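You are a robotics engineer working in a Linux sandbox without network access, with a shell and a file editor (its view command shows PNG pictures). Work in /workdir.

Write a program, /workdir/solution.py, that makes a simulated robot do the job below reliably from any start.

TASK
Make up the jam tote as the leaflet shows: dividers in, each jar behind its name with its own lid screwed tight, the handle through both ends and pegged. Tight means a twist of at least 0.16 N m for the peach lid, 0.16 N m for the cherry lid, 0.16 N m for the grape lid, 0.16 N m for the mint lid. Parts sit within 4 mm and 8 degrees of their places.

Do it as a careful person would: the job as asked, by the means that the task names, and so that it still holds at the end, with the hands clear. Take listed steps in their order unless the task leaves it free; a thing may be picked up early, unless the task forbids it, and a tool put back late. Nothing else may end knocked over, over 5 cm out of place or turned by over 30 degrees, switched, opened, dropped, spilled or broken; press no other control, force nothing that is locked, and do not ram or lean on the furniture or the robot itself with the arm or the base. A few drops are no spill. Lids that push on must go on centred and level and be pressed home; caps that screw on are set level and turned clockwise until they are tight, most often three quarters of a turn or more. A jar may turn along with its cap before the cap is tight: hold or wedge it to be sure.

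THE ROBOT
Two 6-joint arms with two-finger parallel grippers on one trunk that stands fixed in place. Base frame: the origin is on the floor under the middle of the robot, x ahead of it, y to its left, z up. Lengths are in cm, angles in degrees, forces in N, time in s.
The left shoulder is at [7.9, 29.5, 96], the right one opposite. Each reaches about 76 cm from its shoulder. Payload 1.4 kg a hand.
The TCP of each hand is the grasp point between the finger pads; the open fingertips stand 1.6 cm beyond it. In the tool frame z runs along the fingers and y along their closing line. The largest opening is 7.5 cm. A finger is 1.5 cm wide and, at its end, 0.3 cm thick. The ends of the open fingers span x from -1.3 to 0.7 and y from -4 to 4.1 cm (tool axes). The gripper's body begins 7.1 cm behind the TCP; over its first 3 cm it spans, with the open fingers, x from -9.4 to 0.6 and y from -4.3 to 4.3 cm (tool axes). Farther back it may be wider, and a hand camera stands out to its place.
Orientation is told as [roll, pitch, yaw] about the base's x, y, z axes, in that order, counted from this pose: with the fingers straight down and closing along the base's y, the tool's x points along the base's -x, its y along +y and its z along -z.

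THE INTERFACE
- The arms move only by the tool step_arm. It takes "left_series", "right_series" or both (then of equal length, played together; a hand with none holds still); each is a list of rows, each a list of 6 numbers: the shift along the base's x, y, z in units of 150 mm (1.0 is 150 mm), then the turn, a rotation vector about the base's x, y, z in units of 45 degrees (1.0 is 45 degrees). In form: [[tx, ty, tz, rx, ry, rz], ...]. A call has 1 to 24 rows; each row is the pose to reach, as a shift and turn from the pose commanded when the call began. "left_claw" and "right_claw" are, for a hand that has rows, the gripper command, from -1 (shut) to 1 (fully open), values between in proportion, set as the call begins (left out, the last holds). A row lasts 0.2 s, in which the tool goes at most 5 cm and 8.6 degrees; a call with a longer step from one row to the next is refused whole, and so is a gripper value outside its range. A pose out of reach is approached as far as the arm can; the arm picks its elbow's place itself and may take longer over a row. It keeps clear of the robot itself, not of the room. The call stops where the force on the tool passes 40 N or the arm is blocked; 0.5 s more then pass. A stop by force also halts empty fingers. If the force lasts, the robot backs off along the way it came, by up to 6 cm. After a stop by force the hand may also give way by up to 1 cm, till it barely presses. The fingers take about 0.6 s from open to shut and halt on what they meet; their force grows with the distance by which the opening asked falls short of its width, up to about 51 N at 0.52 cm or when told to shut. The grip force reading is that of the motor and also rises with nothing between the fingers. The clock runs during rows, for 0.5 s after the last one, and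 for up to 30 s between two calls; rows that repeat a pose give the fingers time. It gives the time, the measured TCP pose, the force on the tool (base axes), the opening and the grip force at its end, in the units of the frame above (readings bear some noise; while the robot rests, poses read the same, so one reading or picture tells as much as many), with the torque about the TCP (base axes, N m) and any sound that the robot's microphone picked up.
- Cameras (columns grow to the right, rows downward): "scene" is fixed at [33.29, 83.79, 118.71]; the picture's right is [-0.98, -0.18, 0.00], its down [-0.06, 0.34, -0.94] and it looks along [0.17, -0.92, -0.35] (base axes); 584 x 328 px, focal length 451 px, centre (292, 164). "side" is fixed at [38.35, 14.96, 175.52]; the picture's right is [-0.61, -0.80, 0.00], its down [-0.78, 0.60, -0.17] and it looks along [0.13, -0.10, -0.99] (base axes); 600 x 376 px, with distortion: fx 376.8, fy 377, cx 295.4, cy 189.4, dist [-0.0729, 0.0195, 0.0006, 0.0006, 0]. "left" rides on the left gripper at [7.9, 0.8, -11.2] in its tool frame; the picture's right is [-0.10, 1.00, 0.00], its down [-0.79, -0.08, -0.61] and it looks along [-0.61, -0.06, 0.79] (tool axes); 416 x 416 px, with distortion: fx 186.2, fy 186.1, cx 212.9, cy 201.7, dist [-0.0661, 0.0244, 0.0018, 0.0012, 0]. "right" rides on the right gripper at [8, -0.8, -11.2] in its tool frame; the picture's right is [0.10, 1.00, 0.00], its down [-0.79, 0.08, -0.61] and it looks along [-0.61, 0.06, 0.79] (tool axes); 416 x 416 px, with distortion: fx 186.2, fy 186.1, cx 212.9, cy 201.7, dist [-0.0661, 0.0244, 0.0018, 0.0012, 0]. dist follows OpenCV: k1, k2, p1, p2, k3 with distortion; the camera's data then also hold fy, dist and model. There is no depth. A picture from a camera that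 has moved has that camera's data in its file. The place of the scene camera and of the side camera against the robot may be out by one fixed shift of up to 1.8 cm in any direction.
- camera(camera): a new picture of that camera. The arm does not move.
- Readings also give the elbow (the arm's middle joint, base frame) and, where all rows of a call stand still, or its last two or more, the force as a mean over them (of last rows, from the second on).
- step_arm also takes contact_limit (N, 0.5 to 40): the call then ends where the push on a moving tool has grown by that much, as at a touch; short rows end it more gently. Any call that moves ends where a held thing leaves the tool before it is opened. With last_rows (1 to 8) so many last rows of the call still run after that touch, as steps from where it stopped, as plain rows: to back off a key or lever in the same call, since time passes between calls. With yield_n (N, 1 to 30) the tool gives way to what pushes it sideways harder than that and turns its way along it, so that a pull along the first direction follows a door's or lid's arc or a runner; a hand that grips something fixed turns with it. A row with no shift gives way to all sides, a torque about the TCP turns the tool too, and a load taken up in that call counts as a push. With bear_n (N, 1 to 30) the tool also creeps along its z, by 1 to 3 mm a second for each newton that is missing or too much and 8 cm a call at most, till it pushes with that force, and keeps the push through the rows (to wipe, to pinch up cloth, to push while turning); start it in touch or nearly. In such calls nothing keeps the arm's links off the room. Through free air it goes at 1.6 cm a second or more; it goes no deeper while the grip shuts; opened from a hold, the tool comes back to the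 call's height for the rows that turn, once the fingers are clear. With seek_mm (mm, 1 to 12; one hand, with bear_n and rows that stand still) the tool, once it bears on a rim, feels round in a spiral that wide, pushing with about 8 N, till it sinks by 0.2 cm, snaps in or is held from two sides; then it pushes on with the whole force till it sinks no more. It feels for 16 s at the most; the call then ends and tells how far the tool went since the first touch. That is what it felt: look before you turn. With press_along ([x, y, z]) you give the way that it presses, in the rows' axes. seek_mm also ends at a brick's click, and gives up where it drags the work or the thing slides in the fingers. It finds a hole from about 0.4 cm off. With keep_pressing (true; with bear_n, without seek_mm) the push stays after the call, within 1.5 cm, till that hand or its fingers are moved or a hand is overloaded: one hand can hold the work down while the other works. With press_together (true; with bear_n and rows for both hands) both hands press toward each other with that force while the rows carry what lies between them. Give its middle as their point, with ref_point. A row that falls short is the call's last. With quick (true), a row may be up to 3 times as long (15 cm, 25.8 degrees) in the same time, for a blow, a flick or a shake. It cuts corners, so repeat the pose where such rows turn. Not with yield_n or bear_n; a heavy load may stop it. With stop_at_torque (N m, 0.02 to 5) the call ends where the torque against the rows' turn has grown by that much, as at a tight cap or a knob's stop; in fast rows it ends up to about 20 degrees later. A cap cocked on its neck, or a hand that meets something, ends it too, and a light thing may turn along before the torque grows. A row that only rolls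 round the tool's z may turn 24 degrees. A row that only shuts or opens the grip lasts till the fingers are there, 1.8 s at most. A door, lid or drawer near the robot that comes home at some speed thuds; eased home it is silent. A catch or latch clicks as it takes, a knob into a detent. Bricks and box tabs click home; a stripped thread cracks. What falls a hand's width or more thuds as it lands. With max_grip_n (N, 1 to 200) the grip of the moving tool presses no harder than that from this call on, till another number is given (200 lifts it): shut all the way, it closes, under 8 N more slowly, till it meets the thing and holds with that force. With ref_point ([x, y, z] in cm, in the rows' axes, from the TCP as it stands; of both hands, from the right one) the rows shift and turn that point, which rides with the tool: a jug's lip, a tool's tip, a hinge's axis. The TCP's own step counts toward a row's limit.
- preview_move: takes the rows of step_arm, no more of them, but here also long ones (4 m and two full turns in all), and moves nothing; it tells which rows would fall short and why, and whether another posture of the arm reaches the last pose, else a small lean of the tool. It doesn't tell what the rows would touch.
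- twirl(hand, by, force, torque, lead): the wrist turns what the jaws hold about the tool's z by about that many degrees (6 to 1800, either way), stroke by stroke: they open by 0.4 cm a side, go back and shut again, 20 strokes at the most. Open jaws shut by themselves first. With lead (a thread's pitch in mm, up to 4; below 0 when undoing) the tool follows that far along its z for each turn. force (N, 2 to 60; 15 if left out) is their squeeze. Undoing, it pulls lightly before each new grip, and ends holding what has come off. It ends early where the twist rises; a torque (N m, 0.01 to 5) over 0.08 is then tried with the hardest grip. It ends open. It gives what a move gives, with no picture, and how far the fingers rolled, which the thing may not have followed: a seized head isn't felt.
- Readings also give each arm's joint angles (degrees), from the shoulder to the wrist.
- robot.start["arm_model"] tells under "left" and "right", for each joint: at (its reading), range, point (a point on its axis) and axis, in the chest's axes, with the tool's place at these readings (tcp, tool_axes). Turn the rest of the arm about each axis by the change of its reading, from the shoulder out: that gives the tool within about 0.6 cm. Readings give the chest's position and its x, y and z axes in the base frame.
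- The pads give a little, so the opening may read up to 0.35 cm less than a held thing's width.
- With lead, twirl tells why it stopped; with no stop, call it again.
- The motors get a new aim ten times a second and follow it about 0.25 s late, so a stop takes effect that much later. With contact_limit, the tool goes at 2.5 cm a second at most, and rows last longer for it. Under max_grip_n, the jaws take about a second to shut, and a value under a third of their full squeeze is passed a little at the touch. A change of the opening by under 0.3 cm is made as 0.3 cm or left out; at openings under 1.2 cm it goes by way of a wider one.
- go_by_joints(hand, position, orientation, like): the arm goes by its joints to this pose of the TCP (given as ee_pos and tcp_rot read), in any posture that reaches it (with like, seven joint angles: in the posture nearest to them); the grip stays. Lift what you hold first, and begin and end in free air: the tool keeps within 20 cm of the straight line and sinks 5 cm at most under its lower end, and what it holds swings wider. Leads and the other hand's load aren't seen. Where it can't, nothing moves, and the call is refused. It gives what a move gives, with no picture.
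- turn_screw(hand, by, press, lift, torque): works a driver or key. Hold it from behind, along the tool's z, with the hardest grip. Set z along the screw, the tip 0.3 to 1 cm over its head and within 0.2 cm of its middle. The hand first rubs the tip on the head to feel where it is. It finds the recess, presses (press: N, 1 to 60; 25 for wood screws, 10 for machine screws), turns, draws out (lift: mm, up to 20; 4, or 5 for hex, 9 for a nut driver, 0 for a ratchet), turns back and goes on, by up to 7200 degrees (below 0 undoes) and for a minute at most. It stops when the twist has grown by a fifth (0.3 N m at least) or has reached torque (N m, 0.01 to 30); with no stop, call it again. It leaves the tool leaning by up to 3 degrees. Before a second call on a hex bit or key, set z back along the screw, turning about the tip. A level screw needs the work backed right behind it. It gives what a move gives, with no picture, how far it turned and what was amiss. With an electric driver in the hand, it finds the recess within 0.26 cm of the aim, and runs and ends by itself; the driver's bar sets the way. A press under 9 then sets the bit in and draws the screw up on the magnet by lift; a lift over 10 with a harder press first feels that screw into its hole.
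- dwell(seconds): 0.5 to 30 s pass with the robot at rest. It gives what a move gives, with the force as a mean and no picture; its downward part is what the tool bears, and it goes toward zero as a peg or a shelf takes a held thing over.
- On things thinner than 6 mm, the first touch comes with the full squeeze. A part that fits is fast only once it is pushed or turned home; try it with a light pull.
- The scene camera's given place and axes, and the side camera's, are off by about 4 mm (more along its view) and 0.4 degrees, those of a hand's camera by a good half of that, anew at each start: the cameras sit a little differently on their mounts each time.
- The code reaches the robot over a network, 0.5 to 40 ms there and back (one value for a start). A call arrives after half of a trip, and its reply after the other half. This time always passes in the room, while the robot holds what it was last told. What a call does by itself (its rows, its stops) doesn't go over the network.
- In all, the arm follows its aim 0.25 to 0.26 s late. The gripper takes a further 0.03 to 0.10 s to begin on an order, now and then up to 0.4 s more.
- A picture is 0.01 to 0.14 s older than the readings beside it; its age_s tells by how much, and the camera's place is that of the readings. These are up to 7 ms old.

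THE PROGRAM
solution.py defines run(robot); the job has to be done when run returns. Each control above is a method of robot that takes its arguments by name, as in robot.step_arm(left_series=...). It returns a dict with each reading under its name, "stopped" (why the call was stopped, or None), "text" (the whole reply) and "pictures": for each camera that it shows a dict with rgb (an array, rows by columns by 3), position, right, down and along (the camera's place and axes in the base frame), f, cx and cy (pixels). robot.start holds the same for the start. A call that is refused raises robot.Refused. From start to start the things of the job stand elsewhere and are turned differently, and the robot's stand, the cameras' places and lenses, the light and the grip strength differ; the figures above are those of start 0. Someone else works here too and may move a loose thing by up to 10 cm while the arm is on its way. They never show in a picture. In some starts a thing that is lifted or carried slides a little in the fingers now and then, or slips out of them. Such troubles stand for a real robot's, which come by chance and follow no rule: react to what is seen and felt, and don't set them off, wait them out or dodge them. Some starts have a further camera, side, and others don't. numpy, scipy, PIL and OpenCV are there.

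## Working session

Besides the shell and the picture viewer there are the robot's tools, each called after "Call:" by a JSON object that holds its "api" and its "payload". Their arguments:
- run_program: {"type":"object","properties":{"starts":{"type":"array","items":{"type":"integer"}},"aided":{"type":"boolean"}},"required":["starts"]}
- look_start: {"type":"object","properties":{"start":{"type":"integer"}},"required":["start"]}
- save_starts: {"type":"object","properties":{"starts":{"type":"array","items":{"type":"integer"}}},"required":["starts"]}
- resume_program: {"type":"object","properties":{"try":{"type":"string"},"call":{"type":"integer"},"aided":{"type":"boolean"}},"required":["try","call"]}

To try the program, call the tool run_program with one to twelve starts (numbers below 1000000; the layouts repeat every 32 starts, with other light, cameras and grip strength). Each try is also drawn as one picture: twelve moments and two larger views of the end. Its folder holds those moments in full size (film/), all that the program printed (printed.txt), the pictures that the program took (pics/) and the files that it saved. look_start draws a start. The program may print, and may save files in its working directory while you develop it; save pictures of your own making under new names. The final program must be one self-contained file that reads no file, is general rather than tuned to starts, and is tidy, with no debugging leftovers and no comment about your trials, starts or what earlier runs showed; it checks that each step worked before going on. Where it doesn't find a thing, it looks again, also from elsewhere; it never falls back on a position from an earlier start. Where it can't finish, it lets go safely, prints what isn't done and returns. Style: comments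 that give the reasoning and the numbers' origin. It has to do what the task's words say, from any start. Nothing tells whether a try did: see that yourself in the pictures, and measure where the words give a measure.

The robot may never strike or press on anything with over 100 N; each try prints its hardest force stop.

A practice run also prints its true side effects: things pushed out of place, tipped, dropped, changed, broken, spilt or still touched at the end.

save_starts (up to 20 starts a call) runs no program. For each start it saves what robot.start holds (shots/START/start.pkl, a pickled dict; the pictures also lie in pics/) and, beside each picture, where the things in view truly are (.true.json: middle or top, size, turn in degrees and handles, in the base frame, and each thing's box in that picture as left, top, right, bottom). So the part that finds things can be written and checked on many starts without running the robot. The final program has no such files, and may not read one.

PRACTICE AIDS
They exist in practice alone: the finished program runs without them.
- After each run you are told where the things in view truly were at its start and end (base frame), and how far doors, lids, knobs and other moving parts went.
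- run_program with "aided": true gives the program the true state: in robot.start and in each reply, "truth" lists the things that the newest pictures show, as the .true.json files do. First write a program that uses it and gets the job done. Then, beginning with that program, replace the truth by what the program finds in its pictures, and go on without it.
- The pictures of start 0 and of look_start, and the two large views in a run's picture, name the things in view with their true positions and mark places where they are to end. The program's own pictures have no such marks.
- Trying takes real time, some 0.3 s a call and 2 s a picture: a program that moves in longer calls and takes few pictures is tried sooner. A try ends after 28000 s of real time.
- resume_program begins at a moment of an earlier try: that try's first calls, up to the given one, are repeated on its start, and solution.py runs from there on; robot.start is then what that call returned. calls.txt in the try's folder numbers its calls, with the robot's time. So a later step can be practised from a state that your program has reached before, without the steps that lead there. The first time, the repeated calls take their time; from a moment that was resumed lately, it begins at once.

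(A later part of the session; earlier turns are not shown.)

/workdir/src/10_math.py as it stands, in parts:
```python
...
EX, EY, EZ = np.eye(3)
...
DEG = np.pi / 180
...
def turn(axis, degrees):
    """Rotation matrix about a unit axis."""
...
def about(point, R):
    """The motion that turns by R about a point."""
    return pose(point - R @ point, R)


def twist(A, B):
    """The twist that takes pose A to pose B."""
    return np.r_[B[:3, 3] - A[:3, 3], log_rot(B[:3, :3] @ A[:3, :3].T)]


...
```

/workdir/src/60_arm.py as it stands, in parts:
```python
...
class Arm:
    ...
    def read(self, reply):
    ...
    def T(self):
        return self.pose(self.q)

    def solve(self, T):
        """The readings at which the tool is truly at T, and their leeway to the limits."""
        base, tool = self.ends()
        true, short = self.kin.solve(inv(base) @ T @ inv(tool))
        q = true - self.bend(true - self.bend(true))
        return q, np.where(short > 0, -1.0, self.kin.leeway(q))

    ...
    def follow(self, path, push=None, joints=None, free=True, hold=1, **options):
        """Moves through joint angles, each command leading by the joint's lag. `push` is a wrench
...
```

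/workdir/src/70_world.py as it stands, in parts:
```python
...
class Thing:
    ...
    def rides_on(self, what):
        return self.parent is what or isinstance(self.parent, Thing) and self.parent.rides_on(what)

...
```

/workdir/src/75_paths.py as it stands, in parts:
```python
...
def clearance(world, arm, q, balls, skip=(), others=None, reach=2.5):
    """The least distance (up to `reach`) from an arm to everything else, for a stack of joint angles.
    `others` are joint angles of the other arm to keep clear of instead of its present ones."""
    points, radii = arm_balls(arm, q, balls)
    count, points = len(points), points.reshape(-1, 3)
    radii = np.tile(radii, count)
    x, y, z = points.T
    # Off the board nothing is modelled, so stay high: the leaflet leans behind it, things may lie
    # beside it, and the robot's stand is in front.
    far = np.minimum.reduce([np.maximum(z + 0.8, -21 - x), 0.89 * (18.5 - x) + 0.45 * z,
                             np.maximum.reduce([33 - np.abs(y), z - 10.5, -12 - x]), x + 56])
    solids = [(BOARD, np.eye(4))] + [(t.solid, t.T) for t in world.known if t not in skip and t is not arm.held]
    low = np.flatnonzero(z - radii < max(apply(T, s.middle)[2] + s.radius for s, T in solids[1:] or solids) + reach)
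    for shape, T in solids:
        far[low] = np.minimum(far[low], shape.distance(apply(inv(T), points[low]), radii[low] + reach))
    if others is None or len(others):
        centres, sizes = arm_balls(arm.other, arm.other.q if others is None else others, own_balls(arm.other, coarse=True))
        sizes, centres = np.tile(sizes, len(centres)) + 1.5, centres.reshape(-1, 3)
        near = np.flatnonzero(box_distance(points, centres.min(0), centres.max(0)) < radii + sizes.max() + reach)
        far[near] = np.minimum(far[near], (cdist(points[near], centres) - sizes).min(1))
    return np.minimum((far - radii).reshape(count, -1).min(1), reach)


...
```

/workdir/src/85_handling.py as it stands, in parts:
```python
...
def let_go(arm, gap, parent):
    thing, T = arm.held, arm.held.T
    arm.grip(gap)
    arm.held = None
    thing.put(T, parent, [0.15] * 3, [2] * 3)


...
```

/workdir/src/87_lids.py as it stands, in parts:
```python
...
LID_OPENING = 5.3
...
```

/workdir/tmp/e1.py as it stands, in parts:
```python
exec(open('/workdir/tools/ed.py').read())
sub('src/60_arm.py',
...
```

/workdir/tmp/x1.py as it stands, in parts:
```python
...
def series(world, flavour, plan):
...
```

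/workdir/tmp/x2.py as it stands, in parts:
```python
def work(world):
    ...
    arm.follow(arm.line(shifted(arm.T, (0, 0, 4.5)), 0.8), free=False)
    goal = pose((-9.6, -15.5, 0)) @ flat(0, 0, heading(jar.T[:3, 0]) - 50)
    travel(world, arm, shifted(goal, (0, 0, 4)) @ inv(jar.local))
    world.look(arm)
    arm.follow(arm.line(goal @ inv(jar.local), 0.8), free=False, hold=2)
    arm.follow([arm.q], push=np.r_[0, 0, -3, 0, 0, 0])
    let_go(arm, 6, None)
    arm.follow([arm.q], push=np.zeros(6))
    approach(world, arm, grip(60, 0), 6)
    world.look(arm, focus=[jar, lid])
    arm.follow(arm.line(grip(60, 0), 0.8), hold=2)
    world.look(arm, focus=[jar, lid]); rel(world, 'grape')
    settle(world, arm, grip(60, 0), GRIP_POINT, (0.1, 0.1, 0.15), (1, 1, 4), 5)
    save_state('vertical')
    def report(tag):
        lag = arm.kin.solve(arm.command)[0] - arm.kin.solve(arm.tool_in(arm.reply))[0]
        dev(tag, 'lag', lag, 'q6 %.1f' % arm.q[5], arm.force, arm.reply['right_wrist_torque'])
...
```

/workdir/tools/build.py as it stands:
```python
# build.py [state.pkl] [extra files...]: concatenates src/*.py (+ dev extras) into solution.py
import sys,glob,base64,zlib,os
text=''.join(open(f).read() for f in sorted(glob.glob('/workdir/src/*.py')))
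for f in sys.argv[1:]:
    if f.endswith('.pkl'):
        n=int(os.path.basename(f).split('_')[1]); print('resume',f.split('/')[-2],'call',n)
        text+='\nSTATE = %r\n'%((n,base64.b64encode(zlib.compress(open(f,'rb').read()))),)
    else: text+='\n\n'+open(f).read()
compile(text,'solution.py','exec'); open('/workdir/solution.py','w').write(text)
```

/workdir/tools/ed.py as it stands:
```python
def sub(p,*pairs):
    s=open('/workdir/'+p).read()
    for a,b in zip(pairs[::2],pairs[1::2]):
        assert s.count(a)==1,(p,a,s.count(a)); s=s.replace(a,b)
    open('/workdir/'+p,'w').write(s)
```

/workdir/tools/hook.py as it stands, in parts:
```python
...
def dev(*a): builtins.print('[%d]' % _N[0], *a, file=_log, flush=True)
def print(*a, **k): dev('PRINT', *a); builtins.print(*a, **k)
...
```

```bash
cd /workdir && python3 - <<'EOF'
exec(open('/workdir/tools/ed.py').read())
sub('src/75_paths.py','if t not in skip and t is not arm.held]','if t not in skip and not t.rides_on(arm)]')
EOF
python3 tools/build.py runs/016_start0/state_0323_seated.pkl tools/hook.py tmp/x1.py tmp/x2.py
```

```text
resume 016_start0 call 323
```

Call:
{"api": "resume_program", "payload": {"try": "016_start0", "call": 323, "aided": true}}

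```text
start 0: the program ran to its end; ended at 642 s after 58 calls; force stops 0; side effects: none; picture: runs/018_start0/film.png
truly, at the start (base frame, cm): divider middle [45.5, 13.5, 76.4], turned -90.0 degrees; divider middle [45.5, 8.5, 76.4], turned -90.0 degrees; peach jam jar middle [61.0, 28.5, 77.4], turned -90.0 degrees; cherry jam jar middle [45.0, 28.5, 77.4], turned -90.0 degrees; grape jam jar middle [53.0, 23.0, 77.4], turned -90.0 degrees; mint jam jar middle [67.5, 22.5, 77.4], turned -90.0 degrees; handle bar middle [67.5, 2.0, 76.6], turned -90.0 degrees; handle peg middle [45.5, 2.2, 76.6], turned -90.0 degrees; handle peg middle [45.5, -2.2, 76.6], turned -90.0 degrees; peach lid middle [53.0, -11.0, 75.4], turned -90.0 degrees; cherry lid middle [61.0, -16.5, 75.4], turned -90.0 degrees; grape lid middle [46.4, -9.5, 75.4], turned -173.0 degrees; mint lid middle [45.5, -16.8, 75.4], turned -90.0 degrees; wooden tote middle [56.0, 6.0, 81.1], turned -90.0 degrees; prep board middle [56.0, 6.0, 75.4], turned -90.0 degrees; orange t-shirt middle [61.1, 49.3, 77.2], its own corners (two of the hem, then the upper outer ends) [[61.6, 41.4, 74.1], [60.7, 48.6, 74.1], [70.9, 54.2, 74.1], [53.4, 43.8, 74.1]], the middle of its top edge [63.3, 57.7, 74.5], 21% lying open
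truly, at the end (base frame, cm): divider middle [55.9, 11.4, 77.0], turned -91.0 degrees; divider middle [55.8, 0.8, 77.0], turned -90.0 degrees; peach jam jar middle [55.6, 14.1, 78.0], turned -55.0 degrees; cherry jam jar middle [55.6, 8.8, 78.0], turned -141.0 degrees; grape jam jar middle [45.6, -9.8, 77.4], turned 135.0 degrees; mint jam jar middle [55.6, -2.1, 78.0], turned -137.0 degrees; handle bar middle [67.5, 2.0, 76.6], turned -90.0 degrees; handle peg middle [45.5, 2.2, 76.6], turned -90.0 degrees; handle peg middle [45.5, -2.2, 76.6], turned -90.0 degrees; peach lid middle [53.0, -11.0, 75.4], turned -90.0 degrees; cherry lid middle [61.0, -16.5, 75.4], turned -90.0 degrees; grape lid middle [45.6, -9.8, 79.7], turned -107.0 degrees; mint lid middle [45.5, -16.8, 75.4], turned -90.0 degrees; wooden tote middle [55.9, 6.1, 81.1], turned -90.0 degrees; prep board middle [56.0, 6.0, 75.4], turned -90.0 degrees; jam tote leaflet middle [87.5, 0.1, 87.3], turned -99.0 degrees
```

```bash
cd /workdir; grep -v '^\[[0-9]*\] look' runs/018_start0/dev.txt | cut -c1-300
```

```text
[326] settle calls 3 0.1s (False, array([ 0.1 ,  0.18,  0.18, -0.08, -0.57, -0.32]))
[330] travel calls 2 0.3s right at [-10.69 -15.96   9.83] course 25 tilt 35 q [ 27. -69. 101.  20.  -1.   5.] err [0.22 0.11 0.51]
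[337] travel calls 2 0.1s right at [ -9.7  -17.04  14.84] course 60 tilt 0 q [ 28. -42.  41.  88.  -3. -29.] err [0.13 0.09 0.06]
[340] REL (118.0, 136.0, [45.8, -10.0, 77.4], [45.8, -10.0, 79.7], 0) [55.8, 6.1, 81.1] -90.0
[345] settle calls 5 0.2s (False, array([ 0.  ,  0.26, -1.46,  1.32,  0.85,  0.54]))
[345] STATE vertical
[346] free 4 lag [ 0.28  3.48  1.6  -1.65 -1.23  1.07] q6 -22.9 [-4.7 -2.3  9.2] [0.4, -0.98, 0.14]
[347] free 4 lag [-0.03  3.44  1.57 -1.28 -1.31  0.88] q6 -19.3 [-3.3 -1.6  7.7] [0.25, -0.77, 0.11]
[348] free -4 lag [ 0.16  3.35  1.79 -1.54 -1.36 -2.21] q6 -21.7 [-3.9 -2.9 13.6] [0.78, -1.32, -0.2]
[349] free -4 lag [ 0.29  3.42  1.68 -1.69 -1.47 -2.34] q6 -24.0 [-4.3 -4.5 13.1] [0.86, -1.31, -0.17]
[350] free 4 lag [ 0.17  3.46  1.59 -1.26 -0.96  1.24] q6 -20.6 [-3.1 -0.3  7.7] [0.25, -0.74, 0.14]
[352] pressed lag [ 0.43  7.55  4.15 -5.47 -3.57  0.88] q6 -19.2 [ 0.5 -0.3 24.7] [-0.18, 0.11, 0.06]
[353] turn 1 lag [ 0.47  7.61  4.32 -5.23 -3.98  2.41] q6 -16.7 [ 1.1 -1.4 24.7] [-0.16, 0.11, 0.07]
[354] REL (118.0, 136.0, [45.8, -10.0, 77.4], [45.8, -10.0, 79.7], 0) [55.9, 6.1, 81.1] -90.0
[355] turn 2 lag [ 0.55  7.56  4.31 -5.09 -4.65  2.71] q6 -13.0 [ 1.7 -1.4 26. ] [-0.14, 0.09, 0.1]
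[356] REL (118.0, 136.0, [45.8, -10.0, 77.4], [45.8, -10.0, 79.7], 0) [55.9, 6.1, 81.1] -90.0
[357] turn 3 lag [ 0.66  7.58  4.07 -4.89 -5.12  2.94] q6 -9.3 [ 2.3 -1.8 25.7] [-0.2, 0.05, 0.1]
[358] REL (118.0, 136.0, [45.8, -10.0, 77.4], [45.8, -10.0, 79.7], 0) [55.9, 6.1, 81.1] -90.0
[359] turn 4 lag [ 0.9   7.63  4.21 -4.75 -5.45  3.09] q6 -5.4 [ 3.6 -3.8 25.4] [-0.2, 0.11, 0.11]
[360] REL (118.0, 136.0, [45.8, -10.0, 77.4], [45.8, -10.0, 79.7], 0) [55.9, 6.1, 81.1] -90.0
[361] turn 5 lag [ 1.03  7.76  3.85 -4.51 -6.05  3.14] q6 -1.5 [ 3.4 -2.8 25.3] [-0.21, 0.1, 0.09]
[362] REL (118.0, 136.0, [45.8, -10.0, 77.4], [45.8, -10.0, 79.7], 0) [55.9, 6.1, 81.1] -90.0
[363] turn 6 lag [ 1.33  7.85  3.81 -4.38 -6.13  3.36] q6 2.3 [ 2.7 -5.1 25.4] [-0.21, 0.11, 0.09]
[364] REL (118.0, 136.0, [45.7, -10.0, 77.4], [45.7, -9.9, 79.7], 0) [55.9, 6.1, 81.1] -90.0
[365] turn 7 lag [ 1.54  7.92  3.93 -4.29 -6.43  3.79] q6 5.9 [ 2.4 -5.3 26. ] [-0.2, 0.06, 0.09]
[366] REL (117.0, 136.0, [45.7, -9.9, 77.4], [45.8, -9.9, 79.7], 1) [55.9, 6.1, 81.1] -90.0
[367] turn 8 lag [ 1.75  7.89  4.02 -4.4  -6.76  3.83] q6 9.8 [ 2.3 -6.3 27.3] [-0.15, 0.09, 0.06]
[368] REL (118.0, 135.0, [45.7, -9.9, 77.4], [45.8, -9.9, 79.7], 1) [55.9, 6.1, 81.1] -90.0
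[369] turn 9 lag [ 2.06  7.86  4.09 -4.54 -6.85  4.05] q6 13.6 [ 2.8 -5.8 25.7] [-0.2, 0.09, 0.07]
[370] REL (118.0, 135.0, [45.7, -9.9, 77.4], [45.7, -9.8, 79.7], 1) [55.9, 6.1, 81.1] -90.0
[371] turn 10 lag [ 2.24  7.83  4.23 -4.89 -7.08  4.35] q6 17.3 [ 3.2 -7.5 26.9] [-0.21, 0.1, 0.11]
[372] REL (118.0, 135.0, [45.7, -9.8, 77.4], [45.7, -9.8, 79.7], 1) [55.9, 6.1, 81.1] -90.0
[373] turn 11 lag [ 2.29  7.99  3.9  -4.9  -7.67  4.31] q6 21.4 [ 3.6 -7.3 27.8] [-0.3, 0.17, 0.07]
[374] REL (118.0, 135.0, [45.7, -9.8, 77.4], [45.6, -9.8, 79.8], 1) [55.9, 6.1, 81.1] -90.0
[375] turn 12 lag [ 2.36  8.03  3.96 -5.24 -7.81  4.09] q6 25.6 [ 3.8 -6.4 27.1] [-0.2, 0.09, 0.1]
[376] REL (118.0, 134.0, [45.6, -9.7, 77.5], [45.6, -9.6, 79.8], 3) [55.9, 6.1, 81.1] -90.0
[377] turn 13 lag [ 2.37  8.04  4.07 -5.63 -7.79  3.91] q6 29.8 [ 2.5 -7.  27. ] [-0.22, 0.06, 0.08]
[378] REL (118.0, 134.0, [45.5, -9.6, 77.5], [45.5, -9.4, 79.9], 5) [55.9, 6.1, 81.1] -90.0
[379] rest lag [ 2.34  8.1   3.98 -5.58 -7.77  3.09] q6 30.6 [ 1.8 -6.6 27. ] [-0.23, 0.04, 0.08]
[381] STATE end
```

```bash
cd /workdir && grep '^\[[0-9]*\] look' runs/018_start0/dev.txt | cut -c1-300; cat tools/mont.py | head -20; python3 -c "
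import cv2,numpy as np,glob
f=sorted(glob.glob('runs/018_start0/look*.jpg'))
print(f)
cv2.imwrite('tmp/a.png',np.hstack([cv2.imread(x) for x in f[-2:]]))"
```

```text
[331] look True 0.3s r 0.84/1089 [ 0.05  0.08 -0.04]
[338] look True 0.4s r 0.86/593 [0.05 0.06 0.03] | grape jar 0.75/15 [-0.15 -0.07 -0.04  0.94 -2.63  0.01] | grape lid 0.70/40 [-0.41 -0.16 -0.02  0.94 -2.61  0.01]
[340] look True 0.4s r 0.83/617 [-0.11 -0.05  0.1 ] | grape jar 0.59/33 [ 0.02 -0.02  0.1   0.1  -0.34  0.  ] | grape lid 0.68/67 [-0.04 -0.02  0.1   0.11 -0.33  0.  ]
import sys
from PIL import Image, ImageDraw
# mont.py out scale cols crop(l,t,r,b|-) files...
out,sc,cols,crop=sys.argv[1],float(sys.argv[2]),int(sys.argv[3]),sys.argv[4]; F=sys.argv[5:]
ims=[]
for f in F:
    im=Image.open(f).convert('RGB')
    if crop!='-': im=im.crop(tuple(map(int,crop.split(','))))
    im=im.resize((int(im.width*sc),int(im.height*sc)),Image.BICUBIC); ImageDraw.Draw(im).text((3,3),f.split('/')[-1],fill=(255,255,0)); ims.append(im)
w=max(i.width for i in ims); h=max(i.height for i in ims)
W=Image.new('RGB',(w*cols,h*((len(ims)+cols-1)//cols)))
for i,im in enumerate(ims): W.paste(im,((i%cols)*w,(i//cols)*h))
W.save(out)
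['runs/018_start0/look0331.jpg', 'runs/018_start0/look0338.jpg', 'runs/018_start0/look0340.jpg']
```

View /workdir/tmp/a.png

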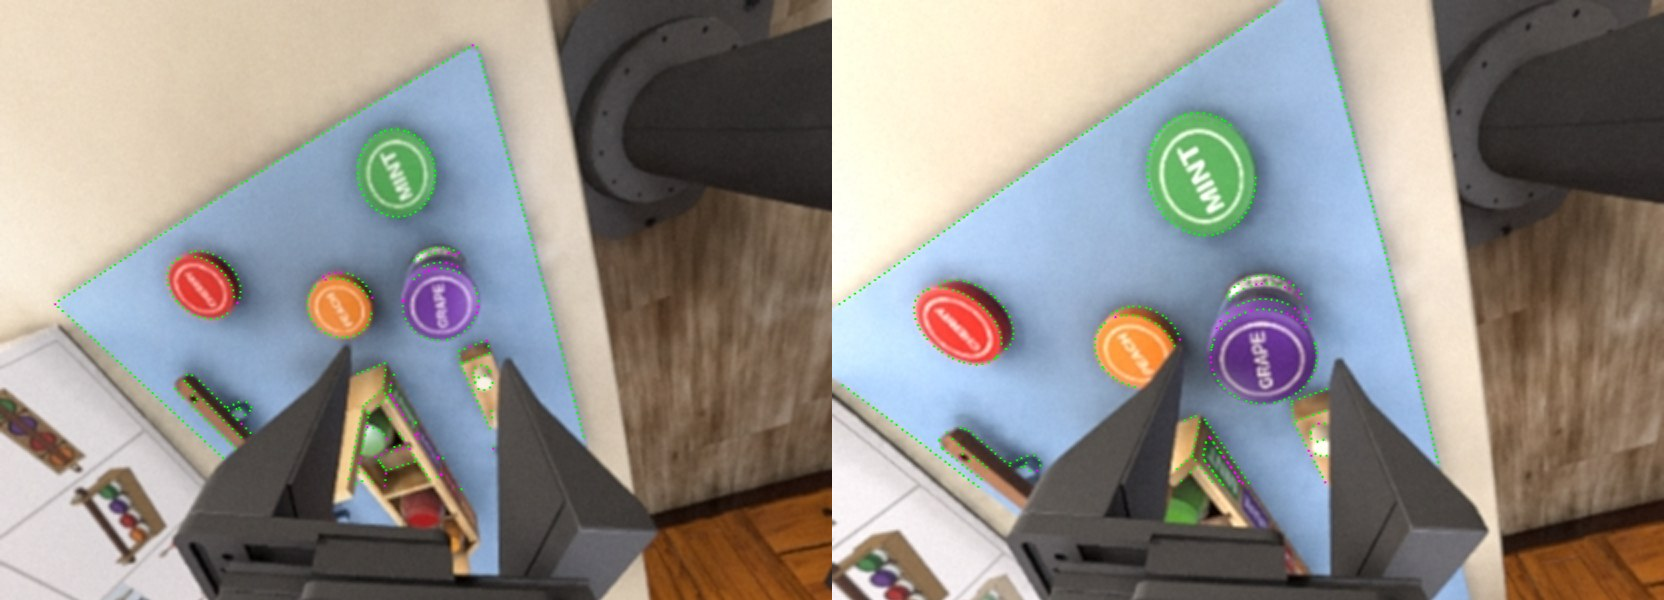

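```bash
cd /workdir && sed -i 's/grip(60, 0)/grip(-5, 0)/g' tmp/x2.py && python3 tools/build.py runs/016_start0/state_0323_seated.pkl tools/hook.py tmp/x1.py tmp/x2.py
```

```text
resume 016_start0 call 323
```

Call:
{"api": "resume_program", "payload": {"try": "016_start0", "call": 323, "aided": true}}

```text
start 0: the program ran to its end; ended at 633 s after 53 calls; force stops 0; side effects: w jam grape is still touched; w jam grape lid does not stay where it was left; w jam grape does not stay where it was left; picture: runs/019_start0/film.png
truly, at the start (base frame, cm): divider middle [45.5, 13.5, 76.4], turned -90.0 degrees; divider middle [45.5, 8.5, 76.4], turned -90.0 degrees; peach jam jar middle [61.0, 28.5, 77.4], turned -90.0 degrees; cherry jam jar middle [45.0, 28.5, 77.4], turned -90.0 degrees; grape jam jar middle [53.0, 23.0, 77.4], turned -90.0 degrees; mint jam jar middle [67.5, 22.5, 77.4], turned -90.0 degrees; handle bar middle [67.5, 2.0, 76.6], turned -90.0 degrees; handle peg middle [45.5, 2.2, 76.6], turned -90.0 degrees; handle peg middle [45.5, -2.2, 76.6], turned -90.0 degrees; peach lid middle [53.0, -11.0, 75.4], turned -90.0 degrees; cherry lid middle [61.0, -16.5, 75.4], turned -90.0 degrees; grape lid middle [46.4, -9.5, 75.4], turned -173.0 degrees; mint lid middle [45.5, -16.8, 75.4], turned -90.0 degrees; wooden tote middle [56.0, 6.0, 81.1], turned -90.0 degrees; prep board middle [56.0, 6.0, 75.4], turned -90.0 degrees; orange t-shirt middle [61.1, 49.3, 77.2], its own corners (two of the hem, then the upper outer ends) [[61.6, 41.4, 74.1], [60.7, 48.6, 74.1], [70.9, 54.2, 74.1], [53.4, 43.8, 74.1]], the middle of its top edge [63.3, 57.7, 74.5], 21% lying open
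truly, at the end (base frame, cm): divider middle [55.8, 11.3, 77.0], turned -91.0 degrees; divider middle [55.8, 0.7, 77.0], turned -91.0 degrees; peach jam jar middle [55.6, 14.1, 78.0], turned -55.0 degrees; cherry jam jar middle [55.6, 8.8, 78.0], turned -141.0 degrees; grape jam jar middle [45.6, -7.8, 78.0], turned 91.0 degrees; mint jam jar middle [55.6, -2.1, 78.0], turned -137.0 degrees; handle bar middle [67.5, 2.0, 76.6], turned -90.0 degrees; handle peg middle [45.5, 2.2, 76.6], turned -90.0 degrees; handle peg middle [45.5, -2.2, 76.6], turned -90.0 degrees; peach lid middle [53.0, -11.0, 75.4], turned -90.0 degrees; cherry lid middle [61.0, -16.5, 75.4], turned -90.0 degrees; grape lid middle [46.4, -7.3, 80.1], turned -158.0 degrees; mint lid middle [45.5, -16.8, 75.4], turned -90.0 degrees; wooden tote middle [55.8, 6.1, 81.1], turned -91.0 degrees; prep board middle [56.0, 6.0, 75.4], turned -90.0 degrees; jam tote leaflet middle [87.5, 0.1, 87.3], turned -99.0 degrees
```

```bash
cd /workdir; grep -v '^\[[0-9]*\] look' runs/019_start0/dev.txt | cut -c1-300
```

```text
[326] settle calls 3 0.1s (False, array([ 0.1 ,  0.18,  0.18, -0.08, -0.57, -0.32]))
[330] travel calls 2 0.3s right at [-10.69 -15.96   9.83] course 25 tilt 35 q [ 27. -69. 101.  20.  -1.   5.] err [0.2  0.12 0.47]
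[337] travel calls 2 0.2s right at [ -9.82 -17.14  14.79] course -5 tilt 0 q [ 22. -41.  40.  88.  -3.  30.] err [0.09 0.01 0.04]
[340] REL (118.0, 136.0, [45.6, -10.1, 77.4], [45.6, -10.1, 79.7], 0) [55.8, 6.1, 81.1] -91.0
[340] settle calls 0 0.0s (True, array([ 0.01, -0.04, -0.02, -0.11,  0.01,  0.16]))
[340] STATE vertical
[341] free 4 lag [ 0.47  1.29  0.7  -0.53 -0.64  0.81] q6 35.8 [-0.5 -0.8  0.8] [-0.02, 0.04, 0.0]
[342] free 4 lag [ 0.46  1.22  0.78 -0.44 -0.64  1.14] q6 39.4 [-0.6  0.1  0.5] [-0.05, 0.02, 0.02]
[343] free -4 lag [ 0.34  1.17  0.69 -0.42 -0.62 -0.87] q6 35.6 [ 0.  -0.1  0.4] [-0.01, -0.05, 0.0]
[344] free -4 lag [ 0.33  1.2   0.29 -0.02 -0.82 -1.47] q6 32.3 [ 1.6 -0.6  1.6] [0.15, 0.06, -0.24]
[345] free 4 lag [ 0.36  1.13  0.34 -0.12 -0.69  0.68] q6 36.4 [-1.9 -1.1  0.3] [-0.06, -0.04, 0.04]
[347] pressed lag [ 0.48  7.21  4.07 -5.24  1.79  0.72] q6 36.5 [ 0.8 -2.3 24.7] [0.18, 0.0, -0.04]
[348] turn 1 lag [ 0.64  7.22  3.72 -5.31  1.84  2.57] q6 38.6 [ 1.3 -2.1 24.6] [0.18, -0.06, 0.15]
[349] REL (116.0, 135.0, [45.7, -9.7, 77.4], [45.7, -9.6, 79.8], 2) [55.8, 6.1, 81.1] -91.0
[350] turn 2 lag [ 0.77  7.23  3.89 -5.61  1.66  3.1 ] q6 42.1 [ 0.8 -3.9 26.4] [0.14, -0.12, 0.17]
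[351] REL (114.0, 134.0, [45.7, -9.7, 77.4], [45.7, -9.6, 79.8], 2) [55.8, 6.1, 81.1] -91.0
[352] turn 3 lag [ 0.81  7.16  4.   -6.24  1.43  2.95] q6 46.2 [ 1.3 -4.2 24.4] [0.13, -0.18, 0.11]
[353] REL (114.0, 130.0, [45.5, -9.6, 77.5], [45.6, -9.5, 79.8], 3) [55.8, 6.1, 81.1] -91.0
[354] turn 4 lag [ 0.85  7.2   3.96 -6.73  1.28  3.09] q6 50.1 [ 0.5 -3.7 24.9] [0.09, -0.15, 0.09]
[355] REL (114.0, 126.0, [45.5, -9.5, 77.5], [45.5, -9.4, 79.8], 3) [55.8, 6.1, 81.1] -91.0
[356] turn 5 lag [ 0.85  7.29  3.77 -7.19  1.16  2.9 ] q6 54.3 [ 0.7 -4.4 26.4] [0.02, -0.2, 0.11]
[357] REL (113.0, 122.0, [45.4, -9.3, 77.5], [45.4, -9.2, 79.8], 4) [55.8, 6.1, 81.1] -91.0
[358] turn 6 lag [ 0.88  7.31  3.8  -7.72  1.17  3.15] q6 58.0 [-1.3 -4.4 25.6] [0.0, -0.15, 0.09]
[359] REL (114.0, 118.0, [45.3, -9.2, 77.5], [45.4, -9.1, 79.8], 4) [55.8, 6.1, 81.1] -91.0
[360] turn 7 lag [ 0.91  7.3   3.77 -8.28  1.09  3.09] q6 62.1 [-0.8 -5.9 25.5] [-0.04, -0.14, 0.09]
[361] REL (114.0, 114.0, [45.2, -9.1, 77.5], [45.3, -9.0, 79.9], 5) [55.8, 6.1, 81.1] -91.0
[362] turn 8 lag [ 0.93  7.31  3.73 -8.8   1.13  3.53] q6 65.6 [-1.9 -4.  24.5] [-0.04, -0.15, 0.09]
[363] REL (114.0, 110.0, [45.1, -9.0, 77.5], [45.3, -8.8, 79.9], 5) [55.8, 6.1, 81.1] -91.0
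[364] turn 9 lag [ 0.93  7.31  3.67 -9.32  1.13  3.45] q6 69.7 [-1.7 -4.7 26.7] [-0.08, -0.15, 0.15]
[365] REL (114.0, 106.0, [45.1, -8.9, 77.6], [45.2, -8.7, 79.9], 6) [55.8, 6.1, 81.1] -91.0
[366] turn 10 lag [ 0.89  7.32  3.67 -9.95  1.11  3.05] q6 74.1 [-1.9 -4.8 27. ] [-0.13, -0.12, 0.07]
[367] REL (113.0, 102.0, [45.0, -8.7, 77.6], [45.2, -8.6, 79.9], 7) [55.8, 6.1, 81.1] -91.0
[368] turn 11 lag [  0.9    7.5    3.35 -10.18   1.23   3.38] q6 77.8 [-2.1 -5.9 27.3] [-0.15, -0.09, 0.11]
[369] REL (113.0, 99.0, [45.0, -8.6, 77.6], [45.2, -8.4, 79.9], 7) [55.8, 6.1, 81.1] -91.0
[370] turn 12 lag [  0.89   7.49   3.39 -10.87   1.48   3.42] q6 81.8 [-3.4 -5.6 25.4] [-0.17, -0.07, 0.09]
[371] REL (113.0, 95.0, [44.9, -8.5, 77.6], [45.2, -8.3, 79.9], 8) [55.8, 6.1, 81.1] -91.0
[372] turn 13 lag [  0.88   7.57   3.23 -11.22   1.63   3.74] q6 85.4 [-4.6 -4.7 27.9] [-0.19, -0.06, 0.07]
[373] REL (113.0, 91.0, [44.9, -8.4, 77.6], [45.2, -8.2, 79.9], 8) [55.8, 6.1, 81.1] -91.0
[374] rest lag [  0.89   7.5    3.32 -11.4    1.78   2.66] q6 86.5 [-2.3 -4.8 26.9] [-0.21, -0.03, -0.03]
[376] STATE end
```

```bash
cd /workdir && awk '$1>=326' runs/016_start0/calls.txt | awk '{printf "%s:%.1f%s ", $1, $2-p, ($4=="camera"?"c":""); p=$2}'; echo; awk '$1>=360' runs/015_start0/calls.txt | awk '{printf "%s:%.1f%s ", $1, $2-p, ($4=="camera"?"c":""); p=$2}'; ls runs/016_start0 | grep -v look | head -20
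cat > tmp/x2.py <<'EOF'
def stroke2(world, arm, lid, jar, degrees, force, torque=0.16, pace=1.2):
    axis, start = lid.T[:3, 3], arm.T
    shares = np.r_[0, 0, 0, 0, np.arange(1, 23) * pace]
    load = np.r_[0.3, 0.6, 0.85, np.ones(23)]
    Ts = np.array([about(axis, turn(EZ, -u)) @ start for u in shares])
    q = arm.solve(Ts)[0]
    push = np.array([np.r_[-force * k * EZ, np.cross(axis - T[:3, 3], -force * k * EZ) / 100] for k, T in zip(load, Ts)])
    arm.way = np.sign(q[5] - q[0])
    arm.follow(q[:4], push=push[:4], hold=0, joints=np.zeros(6, bool))
    dev('pressed', arm.force, arm.reply[arm.side + '_wrist_torque'])
    arm.q = q[3]
    ok = arm.follow(q[4:], push=push[4:], hold=0, stop_at_torque=torque)
    dev('stroke', force, torque, 'turned %.1f' % (twist(start, arm.T)[5] / DEG), 'read', arm.force, arm.reply[arm.side + '_wrist_torque'], 'gap', arm.gap)
    if ok: arm.follow([q[-1]] * 3, push=np.outer((0.6, 0.2, 0), push[-1]), hold=0, joints=np.zeros(6, bool))
    dev('lid moved', lid.T[:3, 3] - axis)
    let_go(arm, LID_OPENING, jar)
def work(world):
    series(world, 'grape', [(3, dict(torque=0.16)), (18, dict(torque=0.1)), (18, dict(torque=0.16)), (18, dict(torque=0.16)), (18, dict(torque=0.24)), (18, dict(torque=0.32)), (18, dict(torque=0.45)), (3, dict(torque=0.16)), (6, dict(torque=0.16))])
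EOF
python3 tools/build.py runs/016_start0/state_0323_seated.pkl tools/hook.py tmp/x1.py tmp/x2.py
```

```text
326:580.3 327:1.5 328:5.0 329:1.5 330:4.7 331:0.0c 332:2.5 333:1.9 334:2.0 335:1.5 336:4.9 337:1.5 338:4.8 339:0.0c 340:2.4 341:2.0 342:1.9 343:1.5 344:5.4 345:1.5 346:4.7 347:0.0c 348:2.0 349:5.4 350:1.5 351:4.7 352:0.0c 353:2.3 354:1.9 355:2.0 356:1.5 357:5.3 358:0.9 359:1.6 360:4.7 361:0.0c 362:2.3 363:1.9 364:2.0 365:1.5 366:4.9 367:1.5 368:4.3 369:0.0c 370:2.5 371:1.9 372:2.0 373:1.5 374:4.5 375:1.3 376:3.9 377:0.1c 378:2.5 379:1.6 380:3.6 381:1.6 382:0.0c 
360:640.6 361:5.3 362:0.9 363:1.4 364:1.3 365:5.3 366:0.9 367:0.0c 368:2.5 369:1.9 370:1.1 371:5.8 372:1.4 373:1.5 374:5.3 375:0.8 376:0.0c 377:2.4 378:2.0 379:1.9 380:1.9 381:1.1 382:5.4 383:0.9 384:1.5 385:1.5 386:2.8 calls.txt
dev.txt
film
film.png
pics
printed.txt
solution.py
state_0323_seated.pkl
state_0382_end.pkl
resume 016_start0 call 323
```

Call:
{"api": "resume_program", "payload": {"try": "016_start0", "call": 323, "aided": true}}

```text
start 0: the program ran to its end; ended at 739 s after 79 calls; force stops 0; side effects: none; picture: runs/020_start0/film.png
truly, at the start (base frame, cm): divider middle [45.5, 13.5, 76.4], turned -90.0 degrees; divider middle [45.5, 8.5, 76.4], turned -90.0 degrees; peach jam jar middle [61.0, 28.5, 77.4], turned -90.0 degrees; cherry jam jar middle [45.0, 28.5, 77.4], turned -90.0 degrees; grape jam jar middle [53.0, 23.0, 77.4], turned -90.0 degrees; mint jam jar middle [67.5, 22.5, 77.4], turned -90.0 degrees; handle bar middle [67.5, 2.0, 76.6], turned -90.0 degrees; handle peg middle [45.5, 2.2, 76.6], turned -90.0 degrees; handle peg middle [45.5, -2.2, 76.6], turned -90.0 degrees; peach lid middle [53.0, -11.0, 75.4], turned -90.0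 degrees; cherry lid middle [61.0, -16.5, 75.4], turned -90.0 degrees; grape lid middle [46.4, -9.5, 75.4], turned -173.0 degrees; mint lid middle [45.5, -16.8, 75.4], turned -90.0 degrees; wooden tote middle [56.0, 6.0, 81.1], turned -90.0 degrees; prep board middle [56.0, 6.0, 75.4], turned -90.0 degrees; orange t-shirt middle [61.1, 49.3, 77.2], its own corners (two of the hem, then the upper outer ends) [[61.6, 41.4, 74.1], [60.7, 48.6, 74.1], [70.9, 54.2, 74.1], [53.4, 43.8, 74.1]], the middle of its top edge [63.3, 57.7, 74.5], 21% lying open
truly, at the end (base frame, cm): divider middle [55.7, 11.2, 77.0], turned -92.0 degrees; divider middle [55.4, 0.6, 77.0], turned -91.0 degrees; peach jam jar middle [55.5, 14.0, 78.0], turned -56.0 degrees; cherry jam jar middle [55.4, 8.7, 78.0], turned -142.0 degrees; grape jam jar middle [55.3, 3.0, 78.0], turned -27.0 degrees; mint jam jar middle [55.3, -2.2, 78.0], turned -138.0 degrees; handle bar middle [67.5, 2.0, 76.6], turned -90.0 degrees; handle peg middle [45.5, 2.2, 76.6], turned -90.0 degrees; handle peg middle [45.5, -2.2, 76.6], turned -90.0 degrees; peach lid middle [53.0, -11.0, 75.4], turned -90.0 degrees; cherry lid middle [61.0, -16.5, 75.4], turned -90.0 degrees; grape lid middle [55.3, 3.0, 80.3], turned 75.0 degrees; mint lid middle [45.5, -16.8, 75.4], turned -90.0 degrees; wooden tote middle [55.6, 6.0, 81.1], turned -91.0 degrees; prep board middle [56.0, 6.0, 75.4], turned -90.0 degrees; jam tote leaflet middle [87.5, 0.1, 87.3], turned -99.0 degrees
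```

```bash
cd /workdir; grep -v '^\[[0-9]*\] look' runs/020_start0/dev.txt | grep -v settle | cut -c1-300
```

```text
[324] REL (118.0, -170.0, [55.5, 3.1, 78.0], [55.5, 3.1, 80.3], 0) [55.8, 6.1, 81.1] -91.0
[328] pressed [4.2 2.  3.1] [0.01, -0.05, 0.06]
[329] stroke 3 0.16 turned -26.0 read [4.7 1.7 2.3] [0.0, 0.05, 0.07] gap 4.42
[330] lid moved [ 0.32 -0.02  0.14]
[333] REL (118.0, 163.0, [55.9, 3.1, 78.0], [55.9, 3.1, 80.3], 0) [55.8, 6.1, 81.1] -91.0
[336] pressed [-0.4 -1.  15.3] [0.08, 0.16, 0.03]
[337] stroke 18 0.1 turned -25.0 read [ 2.4  1.4 14.1] [0.05, -0.09, 0.2] gap 4.39
[338] lid moved [-0.24 -0.08 -0.01]
[341] REL (107.0, 148.0, [55.8, 3.1, 78.0], [55.8, 3.1, 80.3], 0) [55.8, 6.0, 81.1] -91.0
[345] pressed [ 3.5  2.3 14.7] [0.11, 0.12, 0.06]
[346] stroke 18 0.16 turned -25.1 read [ 2.4  1.2 14.9] [0.02, -0.04, 0.18] gap 4.42
[347] lid moved [-0.35 -0.    0.01]
[350] REL (105.0, 124.0, [55.6, 3.1, 78.0], [55.6, 3.1, 80.3], 0) [55.8, 6.0, 81.1] -91.0
[352] pressed [ 3.7  1.3 15.5] [0.11, 0.15, 0.05]
[353] stroke 18 0.16 turned -24.9 read [ 2.2  1.  14.7] [0.11, -0.02, 0.25] gap 4.39
[354] lid moved [-0.24 -0.08  0.06]
[357] REL (103.0, 99.0, [55.5, 3.0, 78.0], [55.5, 3.0, 80.3], 0) [55.8, 6.0, 81.1] -91.0
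[361] pressed [ 2.9  1.9 14.9] [0.11, 0.12, 0.0]
[362] STOPPED stopped in row 23 (right hand): the arm was blocked; the commanded pose is now the measured one
[362] stroke 18 0.24 turned -25.0 read [-1.9 -0.4  2.6] [-0.06, 0.04, 0.01] gap 4.42
[362] lid moved [-0.24  0.1  -0.12]
[365] REL (103.0, 75.0, [55.5, 3.0, 78.0], [55.5, 3.0, 80.3], 0) [55.8, 6.0, 81.1] -91.0
[370] pressed [ 3.6  2.3 14.7] [0.18, 0.17, 0.02]
[371] stroke 18 0.32 turned -24.7 read [ 3.4  0.3 15.2] [0.19, 0.04, 0.24] gap 4.42
[372] lid moved [-0.09 -0.07  0.03]
[375] REL (102.0, 51.0, [55.3, 3.0, 78.0], [55.3, 3.0, 80.3], 0) [55.7, 6.0, 81.1] -91.0
[378] pressed [ 3.3  1.3 14.3] [0.1, 0.22, 0.04]
[379] stroke 18 0.45 turned -24.9 read [ 3.7  0.9 14.4] [0.13, -0.01, 0.22] gap 4.42
[380] lid moved [-0.16 -0.02  0.02]
[383] REL (101.0, 26.0, [55.3, 3.0, 78.0], [55.3, 3.0, 80.3], 0) [55.6, 6.0, 81.1] -91.0
[388] pressed [3.7 1.4 2.3] [0.03, 0.01, 0.03]
[389] stroke 3 0.16 turned -26.4 read [3.6 1.5 2.4] [0.03, 0.05, 0.07] gap 4.42
[390] lid moved [0.  0.  0.1]
[393] REL (102.0, -1.0, [55.3, 3.0, 78.0], [55.3, 3.0, 80.3], 0) [55.6, 6.0, 81.1] -91.0
[398] pressed [4.2 1.2 4.2] [0.03, 0.07, 0.02]
[399] stroke 6 0.16 turned -25.5 read [4.9 2.2 3.8] [0.01, 0.02, 0.11] gap 4.42
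[400] lid moved [-0.08  0.03  0.05]
[402] REL (102.0, -27.0, [55.3, 3.0, 78.0], [55.3, 3.0, 80.3], 0) [55.6, 6.0, 81.1] -91.0
[402] [{'name': 'grape jam jar', 'centre': [55.3, 3.0, 78.0], 'size': [4.4, 4.4, 5.2], 'yaw': -27.0, 'tilt': 0, 'foot_top_z': [75.4, 80.6]}, {'name': 'grape lid', 'centre': [55.3, 3.0, 80.3], 'size': [4.6, 4.6, 1.2], 'yaw': 75.0, 'tilt': 0, 'foot_top_z': [79.7, 80.9]}]
[402] STATE end
```

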